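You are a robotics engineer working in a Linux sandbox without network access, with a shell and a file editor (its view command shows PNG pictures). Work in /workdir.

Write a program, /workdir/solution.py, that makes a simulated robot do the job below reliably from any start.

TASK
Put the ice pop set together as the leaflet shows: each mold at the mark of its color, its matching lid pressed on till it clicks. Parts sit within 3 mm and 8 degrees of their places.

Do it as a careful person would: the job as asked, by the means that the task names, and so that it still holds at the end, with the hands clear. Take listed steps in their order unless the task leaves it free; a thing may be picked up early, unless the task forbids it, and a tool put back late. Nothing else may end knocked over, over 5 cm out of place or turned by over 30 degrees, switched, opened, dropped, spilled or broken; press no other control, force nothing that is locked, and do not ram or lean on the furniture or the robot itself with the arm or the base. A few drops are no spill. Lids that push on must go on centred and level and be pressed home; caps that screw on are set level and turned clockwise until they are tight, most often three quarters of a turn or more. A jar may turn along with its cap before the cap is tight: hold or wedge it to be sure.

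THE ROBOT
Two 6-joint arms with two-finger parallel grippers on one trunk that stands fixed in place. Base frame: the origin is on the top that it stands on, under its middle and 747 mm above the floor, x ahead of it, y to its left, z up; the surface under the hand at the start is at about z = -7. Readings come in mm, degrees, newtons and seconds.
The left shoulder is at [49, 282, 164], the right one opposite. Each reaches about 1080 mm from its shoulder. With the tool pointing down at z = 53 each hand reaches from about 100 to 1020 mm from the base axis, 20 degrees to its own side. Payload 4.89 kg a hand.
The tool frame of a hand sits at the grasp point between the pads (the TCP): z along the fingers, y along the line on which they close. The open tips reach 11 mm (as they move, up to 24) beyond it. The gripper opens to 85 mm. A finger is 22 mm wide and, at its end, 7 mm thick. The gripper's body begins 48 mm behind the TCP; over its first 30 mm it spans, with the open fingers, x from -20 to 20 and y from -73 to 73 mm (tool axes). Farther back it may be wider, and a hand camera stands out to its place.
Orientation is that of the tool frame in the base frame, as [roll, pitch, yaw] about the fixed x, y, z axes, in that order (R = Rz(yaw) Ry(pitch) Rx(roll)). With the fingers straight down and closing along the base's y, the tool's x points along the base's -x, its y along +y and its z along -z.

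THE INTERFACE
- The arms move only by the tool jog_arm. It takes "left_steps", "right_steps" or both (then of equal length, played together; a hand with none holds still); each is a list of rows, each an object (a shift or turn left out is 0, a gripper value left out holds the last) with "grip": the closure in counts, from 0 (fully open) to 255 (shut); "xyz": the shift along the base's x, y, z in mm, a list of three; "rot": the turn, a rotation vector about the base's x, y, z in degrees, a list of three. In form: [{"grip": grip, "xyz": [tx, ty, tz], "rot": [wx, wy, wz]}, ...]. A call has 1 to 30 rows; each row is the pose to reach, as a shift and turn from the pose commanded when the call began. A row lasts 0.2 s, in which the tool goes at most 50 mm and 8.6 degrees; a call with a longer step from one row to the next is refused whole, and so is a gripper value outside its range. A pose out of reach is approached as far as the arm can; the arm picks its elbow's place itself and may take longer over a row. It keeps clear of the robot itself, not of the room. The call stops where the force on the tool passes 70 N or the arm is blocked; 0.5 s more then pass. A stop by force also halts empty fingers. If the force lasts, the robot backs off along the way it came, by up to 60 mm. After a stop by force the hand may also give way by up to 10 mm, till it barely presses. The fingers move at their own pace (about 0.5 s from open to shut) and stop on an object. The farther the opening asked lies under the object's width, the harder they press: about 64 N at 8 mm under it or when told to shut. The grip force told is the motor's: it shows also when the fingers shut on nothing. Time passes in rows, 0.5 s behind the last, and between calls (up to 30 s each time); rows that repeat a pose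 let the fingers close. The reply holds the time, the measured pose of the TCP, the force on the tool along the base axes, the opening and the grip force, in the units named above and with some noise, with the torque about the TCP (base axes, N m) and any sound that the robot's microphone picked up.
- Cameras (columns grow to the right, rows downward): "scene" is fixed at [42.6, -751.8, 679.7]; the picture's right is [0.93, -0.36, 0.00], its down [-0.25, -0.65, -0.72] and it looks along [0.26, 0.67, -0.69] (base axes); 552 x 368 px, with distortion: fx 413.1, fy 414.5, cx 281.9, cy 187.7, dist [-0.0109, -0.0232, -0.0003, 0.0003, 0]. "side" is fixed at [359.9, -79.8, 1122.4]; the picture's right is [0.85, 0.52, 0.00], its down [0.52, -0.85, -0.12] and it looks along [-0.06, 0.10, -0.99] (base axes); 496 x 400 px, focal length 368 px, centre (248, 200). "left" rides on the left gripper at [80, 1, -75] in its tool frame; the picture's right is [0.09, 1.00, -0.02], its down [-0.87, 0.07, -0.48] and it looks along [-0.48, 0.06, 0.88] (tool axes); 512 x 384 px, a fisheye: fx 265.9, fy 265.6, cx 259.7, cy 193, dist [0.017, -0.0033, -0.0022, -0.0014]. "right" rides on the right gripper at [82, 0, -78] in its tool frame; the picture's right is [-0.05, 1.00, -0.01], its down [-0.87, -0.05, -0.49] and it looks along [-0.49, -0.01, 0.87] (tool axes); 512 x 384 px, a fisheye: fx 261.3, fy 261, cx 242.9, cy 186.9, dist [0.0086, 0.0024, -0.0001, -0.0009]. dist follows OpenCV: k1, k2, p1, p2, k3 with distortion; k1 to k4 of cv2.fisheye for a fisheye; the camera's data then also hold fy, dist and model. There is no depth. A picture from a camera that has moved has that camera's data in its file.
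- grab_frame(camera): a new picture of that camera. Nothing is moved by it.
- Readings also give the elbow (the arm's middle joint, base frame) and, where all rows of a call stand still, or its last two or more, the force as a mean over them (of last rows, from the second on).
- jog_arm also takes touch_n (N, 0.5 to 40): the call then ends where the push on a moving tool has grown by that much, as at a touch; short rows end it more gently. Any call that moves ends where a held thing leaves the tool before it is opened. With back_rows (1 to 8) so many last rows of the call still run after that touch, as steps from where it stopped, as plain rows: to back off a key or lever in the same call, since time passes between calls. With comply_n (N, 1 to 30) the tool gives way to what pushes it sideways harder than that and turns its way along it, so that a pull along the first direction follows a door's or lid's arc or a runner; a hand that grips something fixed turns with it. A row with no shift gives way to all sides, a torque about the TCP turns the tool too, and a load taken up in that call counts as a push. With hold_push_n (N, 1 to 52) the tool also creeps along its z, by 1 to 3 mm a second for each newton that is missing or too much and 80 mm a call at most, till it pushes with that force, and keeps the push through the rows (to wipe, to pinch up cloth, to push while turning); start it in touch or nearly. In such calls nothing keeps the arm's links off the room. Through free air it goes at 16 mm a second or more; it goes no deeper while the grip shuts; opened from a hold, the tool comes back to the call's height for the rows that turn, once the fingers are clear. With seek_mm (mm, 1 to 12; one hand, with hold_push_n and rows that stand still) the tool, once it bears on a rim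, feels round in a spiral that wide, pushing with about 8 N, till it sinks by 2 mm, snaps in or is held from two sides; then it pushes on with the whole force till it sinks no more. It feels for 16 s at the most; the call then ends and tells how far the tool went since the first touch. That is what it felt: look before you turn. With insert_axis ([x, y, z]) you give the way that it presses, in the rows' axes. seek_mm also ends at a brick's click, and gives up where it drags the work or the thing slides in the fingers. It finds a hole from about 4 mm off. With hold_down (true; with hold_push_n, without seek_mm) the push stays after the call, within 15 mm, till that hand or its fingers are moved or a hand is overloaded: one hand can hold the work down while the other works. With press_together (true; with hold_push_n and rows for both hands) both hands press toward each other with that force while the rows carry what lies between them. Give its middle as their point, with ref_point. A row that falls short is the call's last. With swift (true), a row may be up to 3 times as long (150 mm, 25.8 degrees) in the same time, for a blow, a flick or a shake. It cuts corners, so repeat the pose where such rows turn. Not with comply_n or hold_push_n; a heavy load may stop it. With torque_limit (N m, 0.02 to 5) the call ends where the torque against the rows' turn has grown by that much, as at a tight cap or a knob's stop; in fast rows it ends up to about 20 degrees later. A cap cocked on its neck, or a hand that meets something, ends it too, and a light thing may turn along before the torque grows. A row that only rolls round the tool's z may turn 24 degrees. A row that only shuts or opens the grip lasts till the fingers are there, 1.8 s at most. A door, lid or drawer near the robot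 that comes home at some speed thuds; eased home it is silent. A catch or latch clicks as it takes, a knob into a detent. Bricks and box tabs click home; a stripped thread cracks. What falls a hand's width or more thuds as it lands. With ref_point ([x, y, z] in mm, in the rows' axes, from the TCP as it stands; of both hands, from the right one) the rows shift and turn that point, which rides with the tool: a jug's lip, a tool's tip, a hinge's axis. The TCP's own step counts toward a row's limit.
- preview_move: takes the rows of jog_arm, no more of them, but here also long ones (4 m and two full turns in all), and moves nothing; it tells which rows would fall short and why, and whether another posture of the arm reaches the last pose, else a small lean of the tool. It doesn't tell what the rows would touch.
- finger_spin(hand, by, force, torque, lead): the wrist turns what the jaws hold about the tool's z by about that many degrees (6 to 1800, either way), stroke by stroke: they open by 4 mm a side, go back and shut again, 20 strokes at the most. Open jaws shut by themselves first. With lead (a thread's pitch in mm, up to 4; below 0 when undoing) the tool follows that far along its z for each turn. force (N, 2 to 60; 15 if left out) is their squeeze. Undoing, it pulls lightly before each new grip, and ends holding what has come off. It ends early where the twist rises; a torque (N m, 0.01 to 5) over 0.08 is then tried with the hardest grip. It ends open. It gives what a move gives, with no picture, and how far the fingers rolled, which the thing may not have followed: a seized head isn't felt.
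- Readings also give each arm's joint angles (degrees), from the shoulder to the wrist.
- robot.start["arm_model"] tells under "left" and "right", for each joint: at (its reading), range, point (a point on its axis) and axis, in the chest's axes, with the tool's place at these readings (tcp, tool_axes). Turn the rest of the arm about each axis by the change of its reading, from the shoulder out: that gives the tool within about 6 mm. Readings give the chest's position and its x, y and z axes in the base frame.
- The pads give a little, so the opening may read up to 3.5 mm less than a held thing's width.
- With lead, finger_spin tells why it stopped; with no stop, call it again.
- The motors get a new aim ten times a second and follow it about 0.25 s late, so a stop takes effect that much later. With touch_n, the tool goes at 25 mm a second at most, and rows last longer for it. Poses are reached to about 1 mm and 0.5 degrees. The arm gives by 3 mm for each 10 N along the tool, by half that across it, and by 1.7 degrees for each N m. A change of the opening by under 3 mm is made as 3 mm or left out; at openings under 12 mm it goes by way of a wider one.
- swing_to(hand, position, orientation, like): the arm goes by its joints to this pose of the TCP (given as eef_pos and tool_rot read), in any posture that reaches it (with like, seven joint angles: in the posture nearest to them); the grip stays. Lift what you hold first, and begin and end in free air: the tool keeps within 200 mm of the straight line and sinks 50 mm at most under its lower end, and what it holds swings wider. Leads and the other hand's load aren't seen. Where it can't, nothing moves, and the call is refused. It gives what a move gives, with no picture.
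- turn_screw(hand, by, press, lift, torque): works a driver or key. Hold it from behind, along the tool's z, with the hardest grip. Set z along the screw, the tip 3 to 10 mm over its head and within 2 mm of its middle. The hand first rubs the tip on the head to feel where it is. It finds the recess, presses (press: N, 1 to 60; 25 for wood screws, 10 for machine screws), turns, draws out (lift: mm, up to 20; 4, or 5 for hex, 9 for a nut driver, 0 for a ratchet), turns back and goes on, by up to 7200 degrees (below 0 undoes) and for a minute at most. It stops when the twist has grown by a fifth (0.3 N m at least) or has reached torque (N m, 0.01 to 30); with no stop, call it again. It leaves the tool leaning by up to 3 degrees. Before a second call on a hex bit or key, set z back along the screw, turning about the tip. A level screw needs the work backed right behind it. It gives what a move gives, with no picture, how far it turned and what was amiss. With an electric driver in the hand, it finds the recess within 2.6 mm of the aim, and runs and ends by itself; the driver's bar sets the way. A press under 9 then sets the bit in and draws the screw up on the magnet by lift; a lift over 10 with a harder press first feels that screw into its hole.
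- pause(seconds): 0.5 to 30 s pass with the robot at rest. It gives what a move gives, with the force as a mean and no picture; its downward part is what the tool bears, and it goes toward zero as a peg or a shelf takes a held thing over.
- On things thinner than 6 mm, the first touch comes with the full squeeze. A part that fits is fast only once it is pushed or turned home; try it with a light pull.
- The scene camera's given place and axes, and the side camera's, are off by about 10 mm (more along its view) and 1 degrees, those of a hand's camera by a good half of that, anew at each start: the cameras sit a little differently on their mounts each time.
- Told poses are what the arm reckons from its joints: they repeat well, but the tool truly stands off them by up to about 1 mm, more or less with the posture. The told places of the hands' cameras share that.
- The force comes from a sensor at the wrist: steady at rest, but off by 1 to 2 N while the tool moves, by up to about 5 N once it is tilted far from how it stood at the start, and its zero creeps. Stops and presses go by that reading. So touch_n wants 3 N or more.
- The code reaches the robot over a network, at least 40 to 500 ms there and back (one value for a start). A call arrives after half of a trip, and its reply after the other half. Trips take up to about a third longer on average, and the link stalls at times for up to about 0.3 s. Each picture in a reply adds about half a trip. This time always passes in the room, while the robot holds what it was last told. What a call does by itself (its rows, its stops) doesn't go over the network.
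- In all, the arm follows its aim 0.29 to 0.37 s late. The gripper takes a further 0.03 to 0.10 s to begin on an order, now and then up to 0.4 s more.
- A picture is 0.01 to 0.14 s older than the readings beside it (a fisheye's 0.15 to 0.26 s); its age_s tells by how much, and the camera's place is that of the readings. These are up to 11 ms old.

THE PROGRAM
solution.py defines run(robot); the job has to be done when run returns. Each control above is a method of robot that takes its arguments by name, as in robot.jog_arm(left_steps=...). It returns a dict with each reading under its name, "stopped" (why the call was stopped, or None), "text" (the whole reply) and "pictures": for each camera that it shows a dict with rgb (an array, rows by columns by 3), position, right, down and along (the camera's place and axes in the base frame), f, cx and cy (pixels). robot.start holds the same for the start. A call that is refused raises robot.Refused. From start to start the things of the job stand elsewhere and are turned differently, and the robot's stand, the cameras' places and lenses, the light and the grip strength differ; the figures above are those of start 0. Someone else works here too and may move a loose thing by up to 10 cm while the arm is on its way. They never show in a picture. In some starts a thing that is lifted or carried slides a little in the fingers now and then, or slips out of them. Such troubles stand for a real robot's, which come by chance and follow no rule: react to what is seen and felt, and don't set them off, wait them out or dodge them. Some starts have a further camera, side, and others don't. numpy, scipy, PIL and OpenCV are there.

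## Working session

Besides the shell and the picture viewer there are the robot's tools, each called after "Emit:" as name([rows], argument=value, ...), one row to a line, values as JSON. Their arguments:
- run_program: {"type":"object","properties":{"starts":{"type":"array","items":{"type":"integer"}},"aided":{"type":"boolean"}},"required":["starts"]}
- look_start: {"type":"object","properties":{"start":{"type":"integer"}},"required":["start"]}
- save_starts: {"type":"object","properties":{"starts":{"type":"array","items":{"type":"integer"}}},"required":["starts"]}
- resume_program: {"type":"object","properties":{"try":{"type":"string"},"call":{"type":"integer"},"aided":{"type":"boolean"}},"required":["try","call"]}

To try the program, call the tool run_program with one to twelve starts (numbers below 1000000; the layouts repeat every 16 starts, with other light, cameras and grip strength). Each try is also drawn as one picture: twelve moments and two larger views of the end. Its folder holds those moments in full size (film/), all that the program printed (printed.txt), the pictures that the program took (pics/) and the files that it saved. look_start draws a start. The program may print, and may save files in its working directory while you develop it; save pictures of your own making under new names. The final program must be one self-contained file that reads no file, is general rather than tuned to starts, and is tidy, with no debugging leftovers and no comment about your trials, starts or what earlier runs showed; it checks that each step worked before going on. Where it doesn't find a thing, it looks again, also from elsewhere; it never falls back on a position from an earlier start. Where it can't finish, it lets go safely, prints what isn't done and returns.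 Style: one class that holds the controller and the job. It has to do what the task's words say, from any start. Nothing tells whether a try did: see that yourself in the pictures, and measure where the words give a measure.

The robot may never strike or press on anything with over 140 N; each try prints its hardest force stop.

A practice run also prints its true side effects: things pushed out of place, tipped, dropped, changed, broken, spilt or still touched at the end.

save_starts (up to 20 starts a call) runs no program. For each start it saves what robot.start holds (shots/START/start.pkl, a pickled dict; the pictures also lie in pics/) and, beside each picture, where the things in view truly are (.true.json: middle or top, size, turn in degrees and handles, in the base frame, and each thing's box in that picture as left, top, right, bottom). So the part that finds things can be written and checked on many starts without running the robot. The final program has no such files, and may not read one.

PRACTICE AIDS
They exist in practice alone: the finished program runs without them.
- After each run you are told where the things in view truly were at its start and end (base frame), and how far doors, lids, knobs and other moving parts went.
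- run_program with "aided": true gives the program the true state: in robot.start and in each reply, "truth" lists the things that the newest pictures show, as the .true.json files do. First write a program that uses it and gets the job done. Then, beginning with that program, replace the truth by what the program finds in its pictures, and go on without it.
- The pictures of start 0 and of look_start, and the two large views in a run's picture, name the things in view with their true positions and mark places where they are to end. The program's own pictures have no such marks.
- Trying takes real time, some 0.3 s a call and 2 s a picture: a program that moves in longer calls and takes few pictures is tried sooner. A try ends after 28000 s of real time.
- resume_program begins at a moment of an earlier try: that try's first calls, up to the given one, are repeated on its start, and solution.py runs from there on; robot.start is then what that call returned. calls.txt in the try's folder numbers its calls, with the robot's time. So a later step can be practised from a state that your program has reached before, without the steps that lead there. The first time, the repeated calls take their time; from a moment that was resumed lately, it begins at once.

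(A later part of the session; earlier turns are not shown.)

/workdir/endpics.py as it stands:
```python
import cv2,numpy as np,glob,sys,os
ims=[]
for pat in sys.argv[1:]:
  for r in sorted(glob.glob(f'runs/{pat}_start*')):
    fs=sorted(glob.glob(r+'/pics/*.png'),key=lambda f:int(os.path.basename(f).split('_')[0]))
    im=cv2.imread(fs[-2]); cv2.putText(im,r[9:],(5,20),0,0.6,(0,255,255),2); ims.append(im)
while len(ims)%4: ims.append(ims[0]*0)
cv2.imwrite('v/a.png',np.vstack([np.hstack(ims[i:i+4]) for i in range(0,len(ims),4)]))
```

Emit:
run_program(starts=[4812,6400,6401,6402,6403,6404,6405,6406,6407,6408,6409,6410])

```text
start 4812: the program ran to its end; ended at 1555 s after 893 calls; force stops 0; side effects: none; picture: runs/036_start4812/film.png
truly, at the start (base frame, mm): ice pop stand middle [231.0, 102.0, 27.0], turned -20.0 degrees; mold frame middle [469.0, 139.0, 11.0], turned -107.0 degrees; ice pop mold middle [426.0, 351.0, 6.0], turned -103.0 degrees; ice pop mold middle [287.0, 276.0, 6.0], turned -71.0 degrees; ice pop mold middle [274.0, 425.0, 6.0], turned 62.0 degrees; ice pop mold middle [397.0, 429.0, 6.0], turned 85.0 degrees; ice pop mold middle [533.0, 433.0, 6.0], turned 84.0 degrees; ice pop mold middle [280.0, 534.0, 6.0], turned 82.0 degrees; stick lid middle [380.0, -210.0, 48.0], turned 92.0 degrees; stick lid middle [458.0, -39.0, 10.0], turned 46.0 degrees; stick lid middle [162.0, -106.0, 10.0], turned -178.0 degrees; stick lid middle [195.0, -239.0, 10.0], turned 159.0 degrees; stick lid middle [609.0, -153.0, 10.0], turned -175.0 degrees; stick lid middle [408.0, -35.0, 10.0], turned -23.0 degrees; drying block middle [379.0, -167.0, 20.0], turned -88.0 degrees; ice pop set leaflet middle [720.0, 173.0,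 118.0], turned -90.0 degrees
truly, at the end (base frame, mm): ice pop stand middle [232.0, 102.0, 27.0], turned -20.0 degrees; mold frame middle [232.0, 103.0, 70.0], turned 160.0 degrees; ice pop mold middle [307.0, 110.0, 45.0], turned -20.0 degrees; ice pop mold middle [243.0, 133.0, 45.0], turned -21.0 degrees; ice pop mold middle [178.0, 157.0, 45.0], turned 160.0 degrees; ice pop mold middle [286.0, 50.0, 45.0], turned -21.0 degrees; ice pop mold middle [221.0, 74.0, 45.0], turned -20.0 degrees; ice pop mold middle [156.0, 98.0, 45.0], turned -20.0 degrees; stick lid middle [307.0, 110.0, 81.0], turned -20.0 degrees; stick lid middle [243.0, 133.0, 81.0], turned -20.0 degrees; stick lid middle [178.0, 157.0, 81.0], turned -20.0 degrees; stick lid middle [286.0, 50.0, 81.0], turned -20.0 degrees; stick lid middle [221.0, 74.0, 81.0], turned -20.0 degrees; stick lid middle [156.0, 98.0, 81.0], turned 160.0 degrees
blue mold: the blue mold hasn't gone in
The set is put together.

start 6400: the program ran to its end; ended at 1900 s after 905 calls; force stops 0; side effects: none; picture: runs/036_start6400/film.png
truly, at the start (base frame, mm): ice pop stand middle [286.0, -5.0, 29.0], turned -71.0 degrees; mold frame middle [456.0, 69.0, 13.0], turned -64.0 degrees; ice pop mold middle [218.0, 254.0, 8.0], turned -89.0 degrees; ice pop mold middle [156.0, 163.0, 8.0], turned -113.0 degrees; ice pop mold middle [185.0, 371.0, 8.0], turned -84.0 degrees; ice pop mold middle [316.0, 443.0, 8.0], turned -63.0 degrees; ice pop mold middle [346.0, 216.0, 8.0], turned -77.0 degrees; ice pop mold middle [341.0, 310.0, 8.0], turned -90.0 degrees; stick lid middle [431.0, -422.0, 12.0], turned 136.0 degrees; stick lid middle [510.0, -241.0, 12.0], turned 16.0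 degrees; stick lid middle [310.0, -232.0, 51.0], turned 101.0 degrees; stick lid middle [216.0, -438.0, 12.0], turned 147.0 degrees; stick lid middle [614.0, -294.0, 12.0], turned -55.0 degrees; stick lid middle [249.0, -243.0, 51.0], turned 101.0 degrees; ice pop set leaflet middle [673.0, 63.0, 124.0], turned -78.0 degrees; drying block middle [318.0, -275.0, 22.0], turned -79.0 degrees
truly, at the end (base frame, mm): ice pop stand middle [289.0, -4.0, 29.0], turned -71.0 degrees; mold frame middle [290.0, -4.0, 73.0], turned -71.0 degrees; ice pop mold middle [237.0, 53.0, 48.0], turned 109.0 degrees; ice pop mold middle [260.0, -14.0, 48.0], turned 109.0 degrees; ice pop mold middle [283.0, -80.0, 48.0], turned 109.0 degrees; ice pop mold middle [297.0, 72.0, 48.0], turned 109.0 degrees; ice pop mold middle [319.0, 7.0, 48.0], turned 109.0 degrees; ice pop mold middle [342.0, -60.0, 48.0], turned 109.0 degrees; stick lid middle [237.0, 53.0, 85.0], turned 109.0 degrees; stick lid middle [260.0, -14.0, 85.0], turned -71.0 degrees; stick lid middle [283.0, -80.0, 85.0], turned 109.0 degrees; stick lid middle [297.0, 72.0, 85.0], turned 109.0 degrees; stick lid middle [319.0, 7.0, 85.0], turned -71.0 degrees; stick lid middle [342.0, -60.0, 85.0], turned 109.0 degrees
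The set is put together.

start 6401: the program ran to its end; ended at 1570 s after 839 calls; force stops 0; side effects: none; picture: runs/036_start6401/film.png
truly, at the start (base frame, mm): ice pop stand middle [230.0, -51.0, 29.0], turned 154.0 degrees; mold frame middle [491.0, -16.0, 14.0], turned -79.0 degrees; ice pop mold middle [405.0, 271.0, 9.0], turned -95.0 degrees; ice pop mold middle [191.0, 183.0, 9.0], turned 107.0 degrees; ice pop mold middle [164.0, 306.0, 9.0], turned -71.0 degrees; ice pop mold middle [415.0, 163.0, 9.0], turned 104.0 degrees; ice pop mold middle [304.0, 151.0, 9.0], turned 76.0 degrees; ice pop mold middle [354.0, 436.0, 9.0], turned 84.0 degrees; stick lid middle [463.0, -491.0, 13.0], turned -1.0 degrees; stick lid middle [456.0, -235.0, 51.0], turned -77.0 degrees; stick lid middle [234.0, -249.0, 13.0], turned 170.0 degrees; stick lid middle [337.0, -426.0, 13.0], turned -83.0 degrees; stick lid middle [522.0, -302.0, 13.0], turned -6.0 degrees; stick lid middle [396.0, -243.0, 51.0], turned 98.0 degrees; ice pop set leaflet middle [706.0, -73.0, 129.0], turned -91.0 degrees; drying block middle [402.0, -285.0, 23.0], turned -82.0 degrees
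truly, at the end (base frame, mm): ice pop stand middle [231.0, -51.0, 29.0], turned 154.0 degrees; mold frame middle [231.0, -51.0, 72.0], turned 154.0 degrees; ice pop mold middle [305.0, -53.0, 48.0], turned 154.0 degrees; ice pop mold middle [245.0, -22.0, 48.0], turned -26.0 degrees; ice pop mold middle [183.0, 7.0, 48.0], turned 154.0 degrees; ice pop mold middle [278.0, -109.0, 48.0], turned -27.0 degrees; ice pop mold middle [217.0, -79.0, 48.0], turned -27.0 degrees; ice pop mold middle [156.0, -49.0, 48.0], turned -26.0 degrees; stick lid middle [305.0, -53.0, 83.0], turned -27.0 degrees; stick lid middle [245.0, -22.0, 83.0], turned 154.0 degrees; stick lid middle [183.0, 7.0, 83.0], turned -27.0 degrees; stick lid middle [278.0, -109.0, 83.0], turned -26.0 degrees; stick lid middle [217.0, -79.0, 83.0], turned 153.0 degrees; stick lid middle [156.0, -49.0, 83.0], turned -26.0 degrees
The set is put together.

start 6402: the program ran to its end; ended at 1518 s after 881 calls; force stops 0; side effects: none; picture: runs/036_start6402/film.png
truly, at the start (base frame, mm): ice pop stand middle [205.0, 33.0, 32.0], turned -3.0 degrees; mold frame middle [448.0, -75.0, 16.0], turned -77.0 degrees; ice pop mold middle [272.0, 322.0, 11.0], turned -133.0 degrees; ice pop mold middle [447.0, 137.0, 11.0], turned -88.0 degrees; ice pop mold middle [334.0, 425.0, 11.0], turned -90.0 degrees; ice pop mold middle [543.0, 395.0, 11.0], turned -74.0 degrees; ice pop mold middle [216.0, 236.0, 11.0], turned -115.0 degrees; ice pop mold middle [417.0, 296.0, 11.0], turned -79.0 degrees; stick lid middle [333.0, -416.0, 15.0], turned 45.0 degrees; stick lid middle [508.0, -277.0, 15.0], turned 143.0 degrees; stick lid middle [211.0, -140.0, 19.0], turned -87.0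 degrees; stick lid middle [36.0, -165.0, 15.0], turned 133.0 degrees; stick lid middle [384.0, -457.0, 15.0], turned 52.0 degrees; stick lid middle [295.0, -237.0, 54.0], turned 88.0 degrees; ice pop set leaflet middle [667.0, -95.0, 131.0], turned -97.0 degrees
truly, at the end (base frame, mm): ice pop stand middle [205.0, 33.0, 32.0], turned -3.0 degrees; mold frame middle [205.0, 33.0, 77.0], turned 177.0 degrees; ice pop mold middle [277.0, 63.0, 51.0], turned -3.0 degrees; ice pop mold middle [207.0, 66.0, 51.0], turned -3.0 degrees; ice pop mold middle [136.0, 70.0, 51.0], turned -2.0 degrees; ice pop mold middle [275.0, -2.0, 51.0], turned -3.0 degrees; ice pop mold middle [204.0, 1.0, 51.0], turned 178.0 degrees; ice pop mold middle [133.0, 5.0, 51.0], turned -3.0 degrees; stick lid middle [277.0, 63.0, 88.0], turned -2.0 degrees; stick lid middle [207.0, 66.0, 88.0], turned -3.0 degrees; stick lid middle [136.0, 70.0, 88.0], turned -2.0 degrees; stick lid middle [275.0, -2.0, 88.0], turned -2.0 degrees; stick lid middle [204.0, 1.0, 88.0], turned -2.0 degrees; stick lid middle [133.0, 5.0, 88.0], turned -2.0 degrees
The set is put together.

start 6403: the program ran to its end; ended at 1724 s after 878 calls; force stops 0; side effects: none; picture: runs/036_start6403/film.png
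truly, at the start (base frame, mm): ice pop stand middle [253.0, -18.0, 31.0], turned -176.0 degrees; mold frame middle [486.0, -1.0, 16.0], turned -110.0 degrees; ice pop mold middle [473.0, 391.0, 11.0], turned -131.0 degrees; ice pop mold middle [352.0, 412.0, 11.0], turned -113.0 degrees; ice pop mold middle [487.0, 292.0, 11.0], turned -85.0 degrees; ice pop mold middle [342.0, 233.0, 11.0], turned -80.0 degrees; ice pop mold middle [495.0, 197.0, 11.0], turned -88.0 degrees; ice pop mold middle [316.0, 325.0, 11.0], turned -84.0 degrees; stick lid middle [348.0, -435.0, 15.0], turned -101.0 degrees; stick lid middle [577.0, -308.0, 15.0], turned 127.0 degrees; stick lid middle [223.0, -188.0, 15.0], turned -89.0 degrees; stick lid middle [126.0, -177.0, 15.0], turned 123.0 degrees; stick lid middle [381.0, -353.0, 51.0], turned 95.0 degrees; stick lid middle [434.0, -196.0, 15.0], turned 92.0 degrees; ice pop set leaflet middle [699.0, -39.0, 121.0], turned -101.0 degrees; drying block middle [320.0, -317.0, 24.0], turned -85.0 degrees
truly, at the end (base frame, mm): ice pop stand middle [251.0, -19.0, 31.0], turned -177.0 degrees; mold frame middle [252.0, -19.0, 72.0], turned -177.0 degrees; ice pop mold middle [316.0, 15.0, 48.0], turned 2.0 degrees; ice pop mold middle [250.0, 11.0, 48.0], turned 3.0 degrees; ice pop mold middle [186.0, 7.0, 48.0], turned -177.0 degrees; ice pop mold middle [319.0, -44.0, 48.0], turned 4.0 degrees; ice pop mold middle [253.0, -49.0, 48.0], turned 3.0 degrees; ice pop mold middle [189.0, -52.0, 48.0], turned -176.0 degrees; stick lid middle [316.0, 15.0, 83.0], turned 3.0 degrees; stick lid middle [250.0, 11.0, 83.0], turned 3.0 degrees; stick lid middle [186.0, 7.0, 83.0], turned 3.0 degrees; stick lid middle [319.0, -44.0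, 83.0], turned 4.0 degrees; stick lid middle [253.0, -49.0, 83.0], turned 3.0 degrees; stick lid middle [189.0, -52.0, 83.0], turned 4.0 degrees; drying block middle [320.0, -317.0, 24.0], turned -85.0 degrees
The set is put together.

start 6404: the program ran to its end; ended at 1624 s after 869 calls; force stops 0; side effects: none; picture: runs/036_start6404/film.png
truly, at the start (base frame, mm): ice pop stand middle [235.0, 27.0, 31.0], turned 86.0 degrees; mold frame middle [453.0, 14.0, 15.0], turned -96.0 degrees; ice pop mold middle [528.0, 213.0, 10.0], turned -77.0 degrees; ice pop mold middle [366.0, 246.0, 10.0], turned 107.0 degrees; ice pop mold middle [339.0, 478.0, 10.0], turned -84.0 degrees; ice pop mold middle [431.0, 356.0, 10.0], turned -59.0 degrees; ice pop mold middle [257.0, 224.0, 10.0], turned 89.0 degrees; ice pop mold middle [256.0, 352.0, 10.0], turned -83.0 degrees; stick lid middle [252.0, -376.0, 14.0], turned -75.0 degrees; stick lid middle [482.0, -265.0, 14.0], turned -69.0 degrees; stick lid middle [173.0, -154.0, 14.0], turned 160.0 degrees; stick lid middle [76.0, -250.0, 14.0], turned 89.0 degrees; stick lid middle [404.0, -326.0, 14.0], turned -55.0 degrees; stick lid middle [306.0, -173.0, 52.0], turned 72.0 degrees; ice pop set leaflet middle [666.0, -6.0, 122.0], turned -100.0 degrees; drying block middle [293.0, -214.0, 24.0], turned -108.0 degrees
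truly, at the end (base frame, mm): ice pop stand middle [235.0, 27.0, 31.0], turned 86.0 degrees; mold frame middle [235.0, 27.0, 74.0], turned -94.0 degrees; ice pop mold middle [208.0, 98.0, 49.0], turned 86.0 degrees; ice pop mold middle [203.0, 29.0, 49.0], turned 86.0 degrees; ice pop mold middle [199.0, -40.0, 49.0], turned 86.0 degrees; ice pop mold middle [271.0, 93.0, 49.0], turned 85.0 degrees; ice pop mold middle [266.0, 25.0, 49.0], turned 85.0 degrees; ice pop mold middle [261.0, -44.0, 49.0], turned 86.0 degrees; stick lid middle [208.0, 98.0, 85.0], turned 86.0 degrees; stick lid middle [203.0, 29.0, 85.0], turned -95.0 degrees; stick lid middle [199.0, -40.0, 85.0], turned -94.0 degrees; stick lid middle [271.0, 93.0, 85.0], turned -95.0 degrees; stick lid middle [266.0, 25.0, 85.0], turned -94.0 degrees; stick lid middle [261.0, -44.0, 85.0], turned 86.0 degrees
The set is put together.

start 6405: the program ran to its end; ended at 1668 s after 892 calls; force stops 0; side effects: none; picture: runs/036_start6405/film.png
truly, at the start (base frame, mm): ice pop stand middle [310.0, 87.0, 37.0], turned -92.0 degrees; mold frame middle [483.0, 72.0, 21.0], turned -94.0 degrees; ice pop mold middle [359.0, 349.0, 16.0], turned -95.0 degrees; ice pop mold middle [285.0, 274.0, 16.0], turned -84.0 degrees; ice pop mold middle [468.0, 489.0, 16.0], turned -63.0 degrees; ice pop mold middle [321.0, 452.0, 16.0], turned -67.0 degrees; ice pop mold middle [486.0, 248.0, 16.0], turned -92.0 degrees; ice pop mold middle [478.0, 376.0, 16.0], turned -56.0 degrees; stick lid middle [392.0, -347.0, 60.0], turned 96.0 degrees; stick lid middle [420.0, -107.0, 20.0], turned -37.0 degrees; stick lid middle [168.0, -134.0, 20.0], turned 17.0 degrees; stick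 lid middle [199.0, -324.0, 20.0], turned 30.0 degrees; stick lid middle [456.0, -339.0, 60.0], turned 96.0 degrees; stick lid middle [264.0, -117.0, 20.0], turned -102.0 degrees; ice pop set leaflet middle [707.0, 44.0, 141.0], turned -92.0 degrees; drying block middle [387.0, -301.0, 30.0], turned -84.0 degrees
truly, at the end (base frame, mm): ice pop stand middle [317.0, 92.0, 37.0], turned -93.0 degrees; mold frame middle [317.0, 92.0, 83.0], turned 87.0 degrees; ice pop mold middle [347.0, 17.0, 57.0], turned 87.0 degrees; ice pop mold middle [349.0, 91.0, 57.0], turned 87.0 degrees; ice pop mold middle [353.0, 164.0, 57.0], turned 87.0 degrees; ice pop mold middle [280.0, 22.0, 57.0], turned 88.0 degrees; ice pop mold middle [283.0, 93.0, 57.0], turned 86.0 degrees; ice pop mold middle [288.0, 165.0, 57.0], turned 87.0 degrees; stick lid middle [347.0, 17.0, 95.0], turned 86.0 degrees; stick lid middle [349.0, 91.0, 95.0], turned 87.0 degrees; stick lid middle [353.0, 164.0, 95.0], turned -92.0 degrees; stick lid middle [280.0, 22.0, 95.0], turned -92.0 degrees; stick lid middle [283.0, 93.0, 95.0], turned 87.0 degrees; stick lid middle [288.0, 165.0, 95.0], turned -93.0 degrees; drying block middle [387.0, -301.0, 30.0], turned -84.0 degrees
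The set is put together.

start 6406: the program ran to its end; ended at 2190 s after 968 calls; force stops 0; side effects: none; picture: runs/036_start6406/film.png
truly, at the start (base frame, mm): ice pop stand middle [231.0, 14.0, 35.0], turned 162.0 degrees; mold frame middle [462.0, 32.0, 20.0], turned -91.0 degrees; ice pop mold middle [393.0, 286.0, 15.0], turned -83.0 degrees; ice pop mold middle [218.0, 215.0, 15.0], turned -101.0 degrees; ice pop mold middle [342.0, 210.0, 15.0], turned 88.0 degrees; ice pop mold middle [293.0, 423.0, 15.0], turned -84.0 degrees; ice pop mold middle [460.0, 392.0, 15.0], turned 81.0 degrees; ice pop mold middle [214.0, 326.0, 15.0], turned -82.0 degrees; stick lid middle [232.0, -349.0, 57.0], turned 94.0 degrees; stick lid middle [448.0, -239.0, 18.0], turned 143.0 degrees; stick lid middle [270.0, -169.0, 18.0], turned 18.0 degrees; stick lid middle [171.0, -344.0, 57.0], turned -101.0 degrees; stick lid middle [435.0, -358.0, 18.0], turned -25.0 degrees; stick lid middle [239.0, -261.0, 57.0], turned -87.0 degrees; ice pop set leaflet middle [687.0, 3.0, 141.0], turned -90.0 degrees
truly, at the end (base frame, mm): ice pop stand middle [231.0, 13.0, 35.0], turned 162.0 degrees; mold frame middle [231.0, 12.0, 79.0], turned 162.0 degrees; ice pop mold middle [307.0, 21.0, 54.0], turned 162.0 degrees; ice pop mold middle [241.0, 43.0, 54.0], turned -18.0 degrees; ice pop mold middle [174.0, 64.0, 54.0], turned -18.0 degrees; ice pop mold middle [287.0, -40.0, 54.0], turned -18.0 degrees; ice pop mold middle [221.0, -18.0, 54.0], turned -18.0 degrees; ice pop mold middle [156.0, 3.0, 54.0], turned 162.0 degrees; stick lid middle [307.0, 21.0, 90.0], turned -17.0 degrees; stick lid middle [241.0, 43.0, 90.0], turned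 -17.0 degrees; stick lid middle [174.0, 64.0, 90.0], turned -18.0 degrees; stick lid middle [287.0, -40.0, 90.0], turned 163.0 degrees; stick lid middle [221.0, -18.0, 90.0], turned -18.0 degrees; stick lid middle [156.0, 3.0, 90.0], turned -17.0 degrees
white frame: the left hand hasn't got hold of the white frame
green mold: the green mold has slipped from the right hand
orange lid: the orange lid has slid in the right hand
The set is put together.

start 6407: the program ran to its end; ended at 1465 s after 842 calls; force stops 0; side effects: none; picture: runs/036_start6407/film.png
truly, at the start (base frame, mm): ice pop stand middle [231.0, -71.0, 24.0], turned -3.0 degrees; mold frame middle [438.0, -52.0, 9.0], turned 88.0 degrees; ice pop mold middle [430.0, 232.0, 4.0], turned -82.0 degrees; ice pop mold middle [479.0, 125.0, 4.0], turned -120.0 degrees; ice pop mold middle [272.0, 392.0, 4.0], turned -110.0 degrees; ice pop mold middle [254.0, 150.0, 4.0], turned 55.0 degrees; ice pop mold middle [180.0, 271.0, 4.0], turned 82.0 degrees; ice pop mold middle [397.0, 375.0, 4.0], turned -118.0 degrees; stick lid middle [306.0, -392.0, 44.0], turned -90.0 degrees; stick lid middle [513.0, -240.0, 8.0], turned 147.0 degrees; stick lid middle [248.0, -382.0, 44.0], turned 80.0 degrees; stick lid middle [262.0, -301.0, 44.0], turned 74.0 degrees; stick lid middle [497.0, -367.0, 8.0], turned -120.0 degrees; stick lid middle [353.0, -227.0, 8.0], turned -102.0 degrees; drying block middle [313.0, -351.0, 17.0], turned -100.0 degrees; ice pop set leaflet middle [687.0, -35.0, 120.0], turned -92.0 degrees
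truly, at the end (base frame, mm): ice pop stand middle [231.0, -71.0, 24.0], turned -4.0 degrees; mold frame middle [232.0, -71.0, 65.0], turned 176.0 degrees; ice pop mold middle [299.0, -45.0, 41.0], turned -4.0 degrees; ice pop mold middle [233.0, -40.0, 41.0], turned -4.0 degrees; ice pop mold middle [167.0, -36.0, 41.0], turned -4.0 degrees; ice pop mold middle [295.0, -104.0, 41.0], turned -4.0 degrees; ice pop mold middle [229.0, -100.0, 41.0], turned 177.0 degrees; ice pop mold middle [164.0, -97.0, 41.0], turned -4.0 degrees; stick lid middle [299.0, -45.0, 76.0], turned -4.0 degrees; stick lid middle [233.0, -40.0, 76.0], turned -4.0 degrees; stick lid middle [167.0, -36.0, 76.0], turned -4.0 degrees; stick lid middle [295.0, -104.0, 76.0], turned -4.0 degrees; stick lid middle [229.0, -100.0, 76.0], turned -4.0 degrees; stick lid middle [164.0, -97.0, 76.0], turned -4.0 degrees
The set is put together.

start 6408: the program ran to its end; ended at 1638 s after 835 calls; force stops 0; side effects: none; picture: runs/036_start6408/film.png
truly, at the start (base frame, mm): ice pop stand middle [289.0, 29.0, 25.0], turned -12.0 degrees; mold frame middle [514.0, -13.0, 10.0], turned -89.0 degrees; ice pop mold middle [250.0, 427.0, 5.0], turned -114.0 degrees; ice pop mold middle [264.0, 218.0, 5.0], turned -82.0 degrees; ice pop mold middle [521.0, 149.0, 5.0], turned -85.0 degrees; ice pop mold middle [499.0, 428.0, 5.0], turned -81.0 degrees; ice pop mold middle [568.0, 245.0, 5.0], turned -108.0 degrees; ice pop mold middle [380.0, 254.0, 5.0], turned -91.0 degrees; stick lid middle [477.0, -424.0, 9.0], turned -144.0 degrees; stick lid middle [457.0, -204.0, 45.0], turned 53.0 degrees; stick lid middle [82.0, -131.0, 9.0], turned -71.0 degrees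; stick lid middle [192.0, -378.0, 9.0], turned -158.0 degrees; stick lid middle [506.0, -235.0, 45.0], turned 58.0 degrees; stick lid middle [463.0, -305.0, 45.0], turned -122.0 degrees; drying block middle [435.0, -239.0, 18.0], turned -122.0 degrees; ice pop set leaflet middle [703.0, -27.0, 131.0], turned -92.0 degrees
truly, at the end (base frame, mm): ice pop stand middle [289.0, 29.0, 25.0], turned -12.0 degrees; mold frame middle [289.0, 29.0, 66.0], turned -11.0 degrees; ice pop mold middle [218.0, 13.0, 42.0], turned -11.0 degrees; ice pop mold middle [283.0, 0.0, 42.0], turned -11.0 degrees; ice pop mold middle [348.0, -14.0, 42.0], turned -11.0 degrees; ice pop mold middle [231.0, 71.0, 42.0], turned -11.0 degrees; ice pop mold middle [295.0, 58.0, 42.0], turned -12.0 degrees; ice pop mold middle [360.0, 45.0, 42.0], turned -12.0 degrees; stick lid middle [218.0, 13.0, 77.0], turned 169.0 degrees; stick lid middle [283.0, 0.0, 77.0], turned -11.0 degrees; stick lid middle [348.0, -14.0, 77.0], turned -12.0 degrees; stick lid middle [231.0, 71.0, 77.0], turned -11.0 degrees; stick lid middle [295.0, 58.0, 77.0], turned 168.0 degrees; stick lid middle [360.0, 45.0, 77.0], turned 168.0 degrees
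purple mold: the purple mold has slid in the right hand
The set is put together.

start 6409: the program ran to its end; ended at 1812 s after 894 calls; force stops 0; side effects: none; picture: runs/036_start6409/film.png
truly, at the start (base frame, mm): ice pop stand middle [218.0, 31.0, 34.0], turned 77.0 degrees; mold frame middle [415.0, -19.0, 17.0], turned 75.0 degrees; ice pop mold middle [424.0, 352.0, 12.0], turned -87.0 degrees; ice pop mold middle [203.0, 288.0, 12.0], turned -140.0 degrees; ice pop mold middle [226.0, 512.0, 12.0], turned -87.0 degrees; ice pop mold middle [423.0, 459.0, 12.0], turned -111.0 degrees; ice pop mold middle [484.0, 182.0, 12.0], turned -83.0 degrees; ice pop mold middle [216.0, 394.0, 12.0], turned -85.0 degrees; stick lid middle [172.0, -283.0, 57.0], turned -103.0 degrees; stick lid middle [378.0, -185.0, 16.0], turned 58.0 degrees; stick lid middle [68.0, -226.0, 16.0], turned 10.0 degrees; stick lid middle [258.0, -205.0, 57.0], turned 84.0 degrees; stick lid middle [411.0, -374.0, 16.0], turned 154.0 degrees; stick lid middle [237.0, -298.0, 57.0], turned 77.0 degrees; ice pop set leaflet middle [639.0, -32.0, 136.0], turned -103.0 degrees; drying block middle [247.0, -251.0, 27.0], turned -103.0 degrees
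truly, at the end (base frame, mm): ice pop stand middle [217.0, 27.0, 34.0], turned 76.0 degrees; mold frame middle [217.0, 27.0, 81.0], turned -104.0 degrees; ice pop mold middle [203.0, 110.0, 54.0], turned 76.0 degrees; ice pop mold middle [184.0, 35.0, 54.0], turned 76.0 degrees; ice pop mold middle [166.0, -37.0, 54.0], turned 76.0 degrees; ice pop mold middle [269.0, 91.0, 54.0], turned 76.0 degrees; ice pop mold middle [250.0, 20.0, 54.0], turned 76.0 degrees; ice pop mold middle [232.0, -54.0, 54.0], turned 76.0 degrees; stick lid middle [203.0, 110.0, 94.0], turned -103.0 degrees; stick lid middle [184.0, 35.0, 94.0], turned 76.0 degrees; stick lid middle [166.0, -37.0, 94.0], turned 76.0 degrees; stick lid middle [269.0, 91.0, 94.0], turned 77.0 degrees; stick lid middle [250.0, 20.0, 94.0], turned -104.0 degrees; stick lid middle [232.0, -54.0, 94.0], turned 77.0 degrees
The set is put together.

start 6410: the program ran to its end; ended at 1630 s after 868 calls; force stops 0; side effects: none; picture: runs/036_start6410/film.png
truly, at the start (base frame, mm): ice pop stand middle [269.0, -60.0, 24.0], turned -102.0 degrees; mold frame middle [492.0, -84.0, 9.0], turned -100.0 degrees; ice pop mold middle [418.0, 242.0, 5.0], turned -102.0 degrees; ice pop mold middle [451.0, 350.0, 5.0], turned -101.0 degrees; ice pop mold middle [325.0, 365.0, 5.0], turned -59.0 degrees; ice pop mold middle [457.0, 161.0, 5.0], turned 91.0 degrees; ice pop mold middle [172.0, 195.0, 5.0], turned 70.0 degrees; ice pop mold middle [280.0, 204.0, 5.0], turned -85.0 degrees; stick lid middle [390.0, -508.0, 8.0], turned 44.0 degrees; stick lid middle [429.0, -278.0, 8.0], turned -5.0 degrees; stick lid middle [214.0, -229.0, 8.0], turned 71.0 degrees; stick lid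 middle [306.0, -326.0, 44.0], turned 83.0 degrees; stick lid middle [584.0, -337.0, 8.0], turned 136.0 degrees; stick lid middle [254.0, -412.0, 44.0], turned -73.0 degrees; ice pop set leaflet middle [689.0, -54.0, 123.0], turned -96.0 degrees; drying block middle [309.0, -367.0, 18.0], turned -86.0 degrees
truly, at the end (base frame, mm): ice pop stand middle [269.0, -59.0, 24.0], turned -101.0 degrees; mold frame middle [270.0, -59.0, 65.0], turned 79.0 degrees; ice pop mold middle [287.0, -129.0, 42.0], turned 79.0 degrees; ice pop mold middle [300.0, -64.0, 42.0], turned 79.0 degrees; ice pop mold middle [312.0, 0.0, 42.0], turned 79.0 degrees; ice pop mold middle [227.0, -118.0, 42.0], turned 78.0 degrees; ice pop mold middle [240.0, -53.0, 42.0], turned 79.0 degrees; ice pop mold middle [253.0, 11.0, 42.0], turned 79.0 degrees; stick lid middle [287.0, -129.0, 76.0], turned -101.0 degrees; stick lid middle [300.0, -64.0, 76.0], turned -101.0 degrees; stick lid middle [312.0, 0.0, 76.0], turned -101.0 degrees; stick lid middle [227.0, -118.0, 76.0], turned 79.0 degrees; stick lid middle [240.0, -53.0, 76.0], turned -101.0 degrees; stick lid middle [253.0, 11.0, 76.0], turned 79.0 degrees
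The set is put together.
```

```bash
cd /workdir && python3 endpics.py 036
```

```text
(no output)
```

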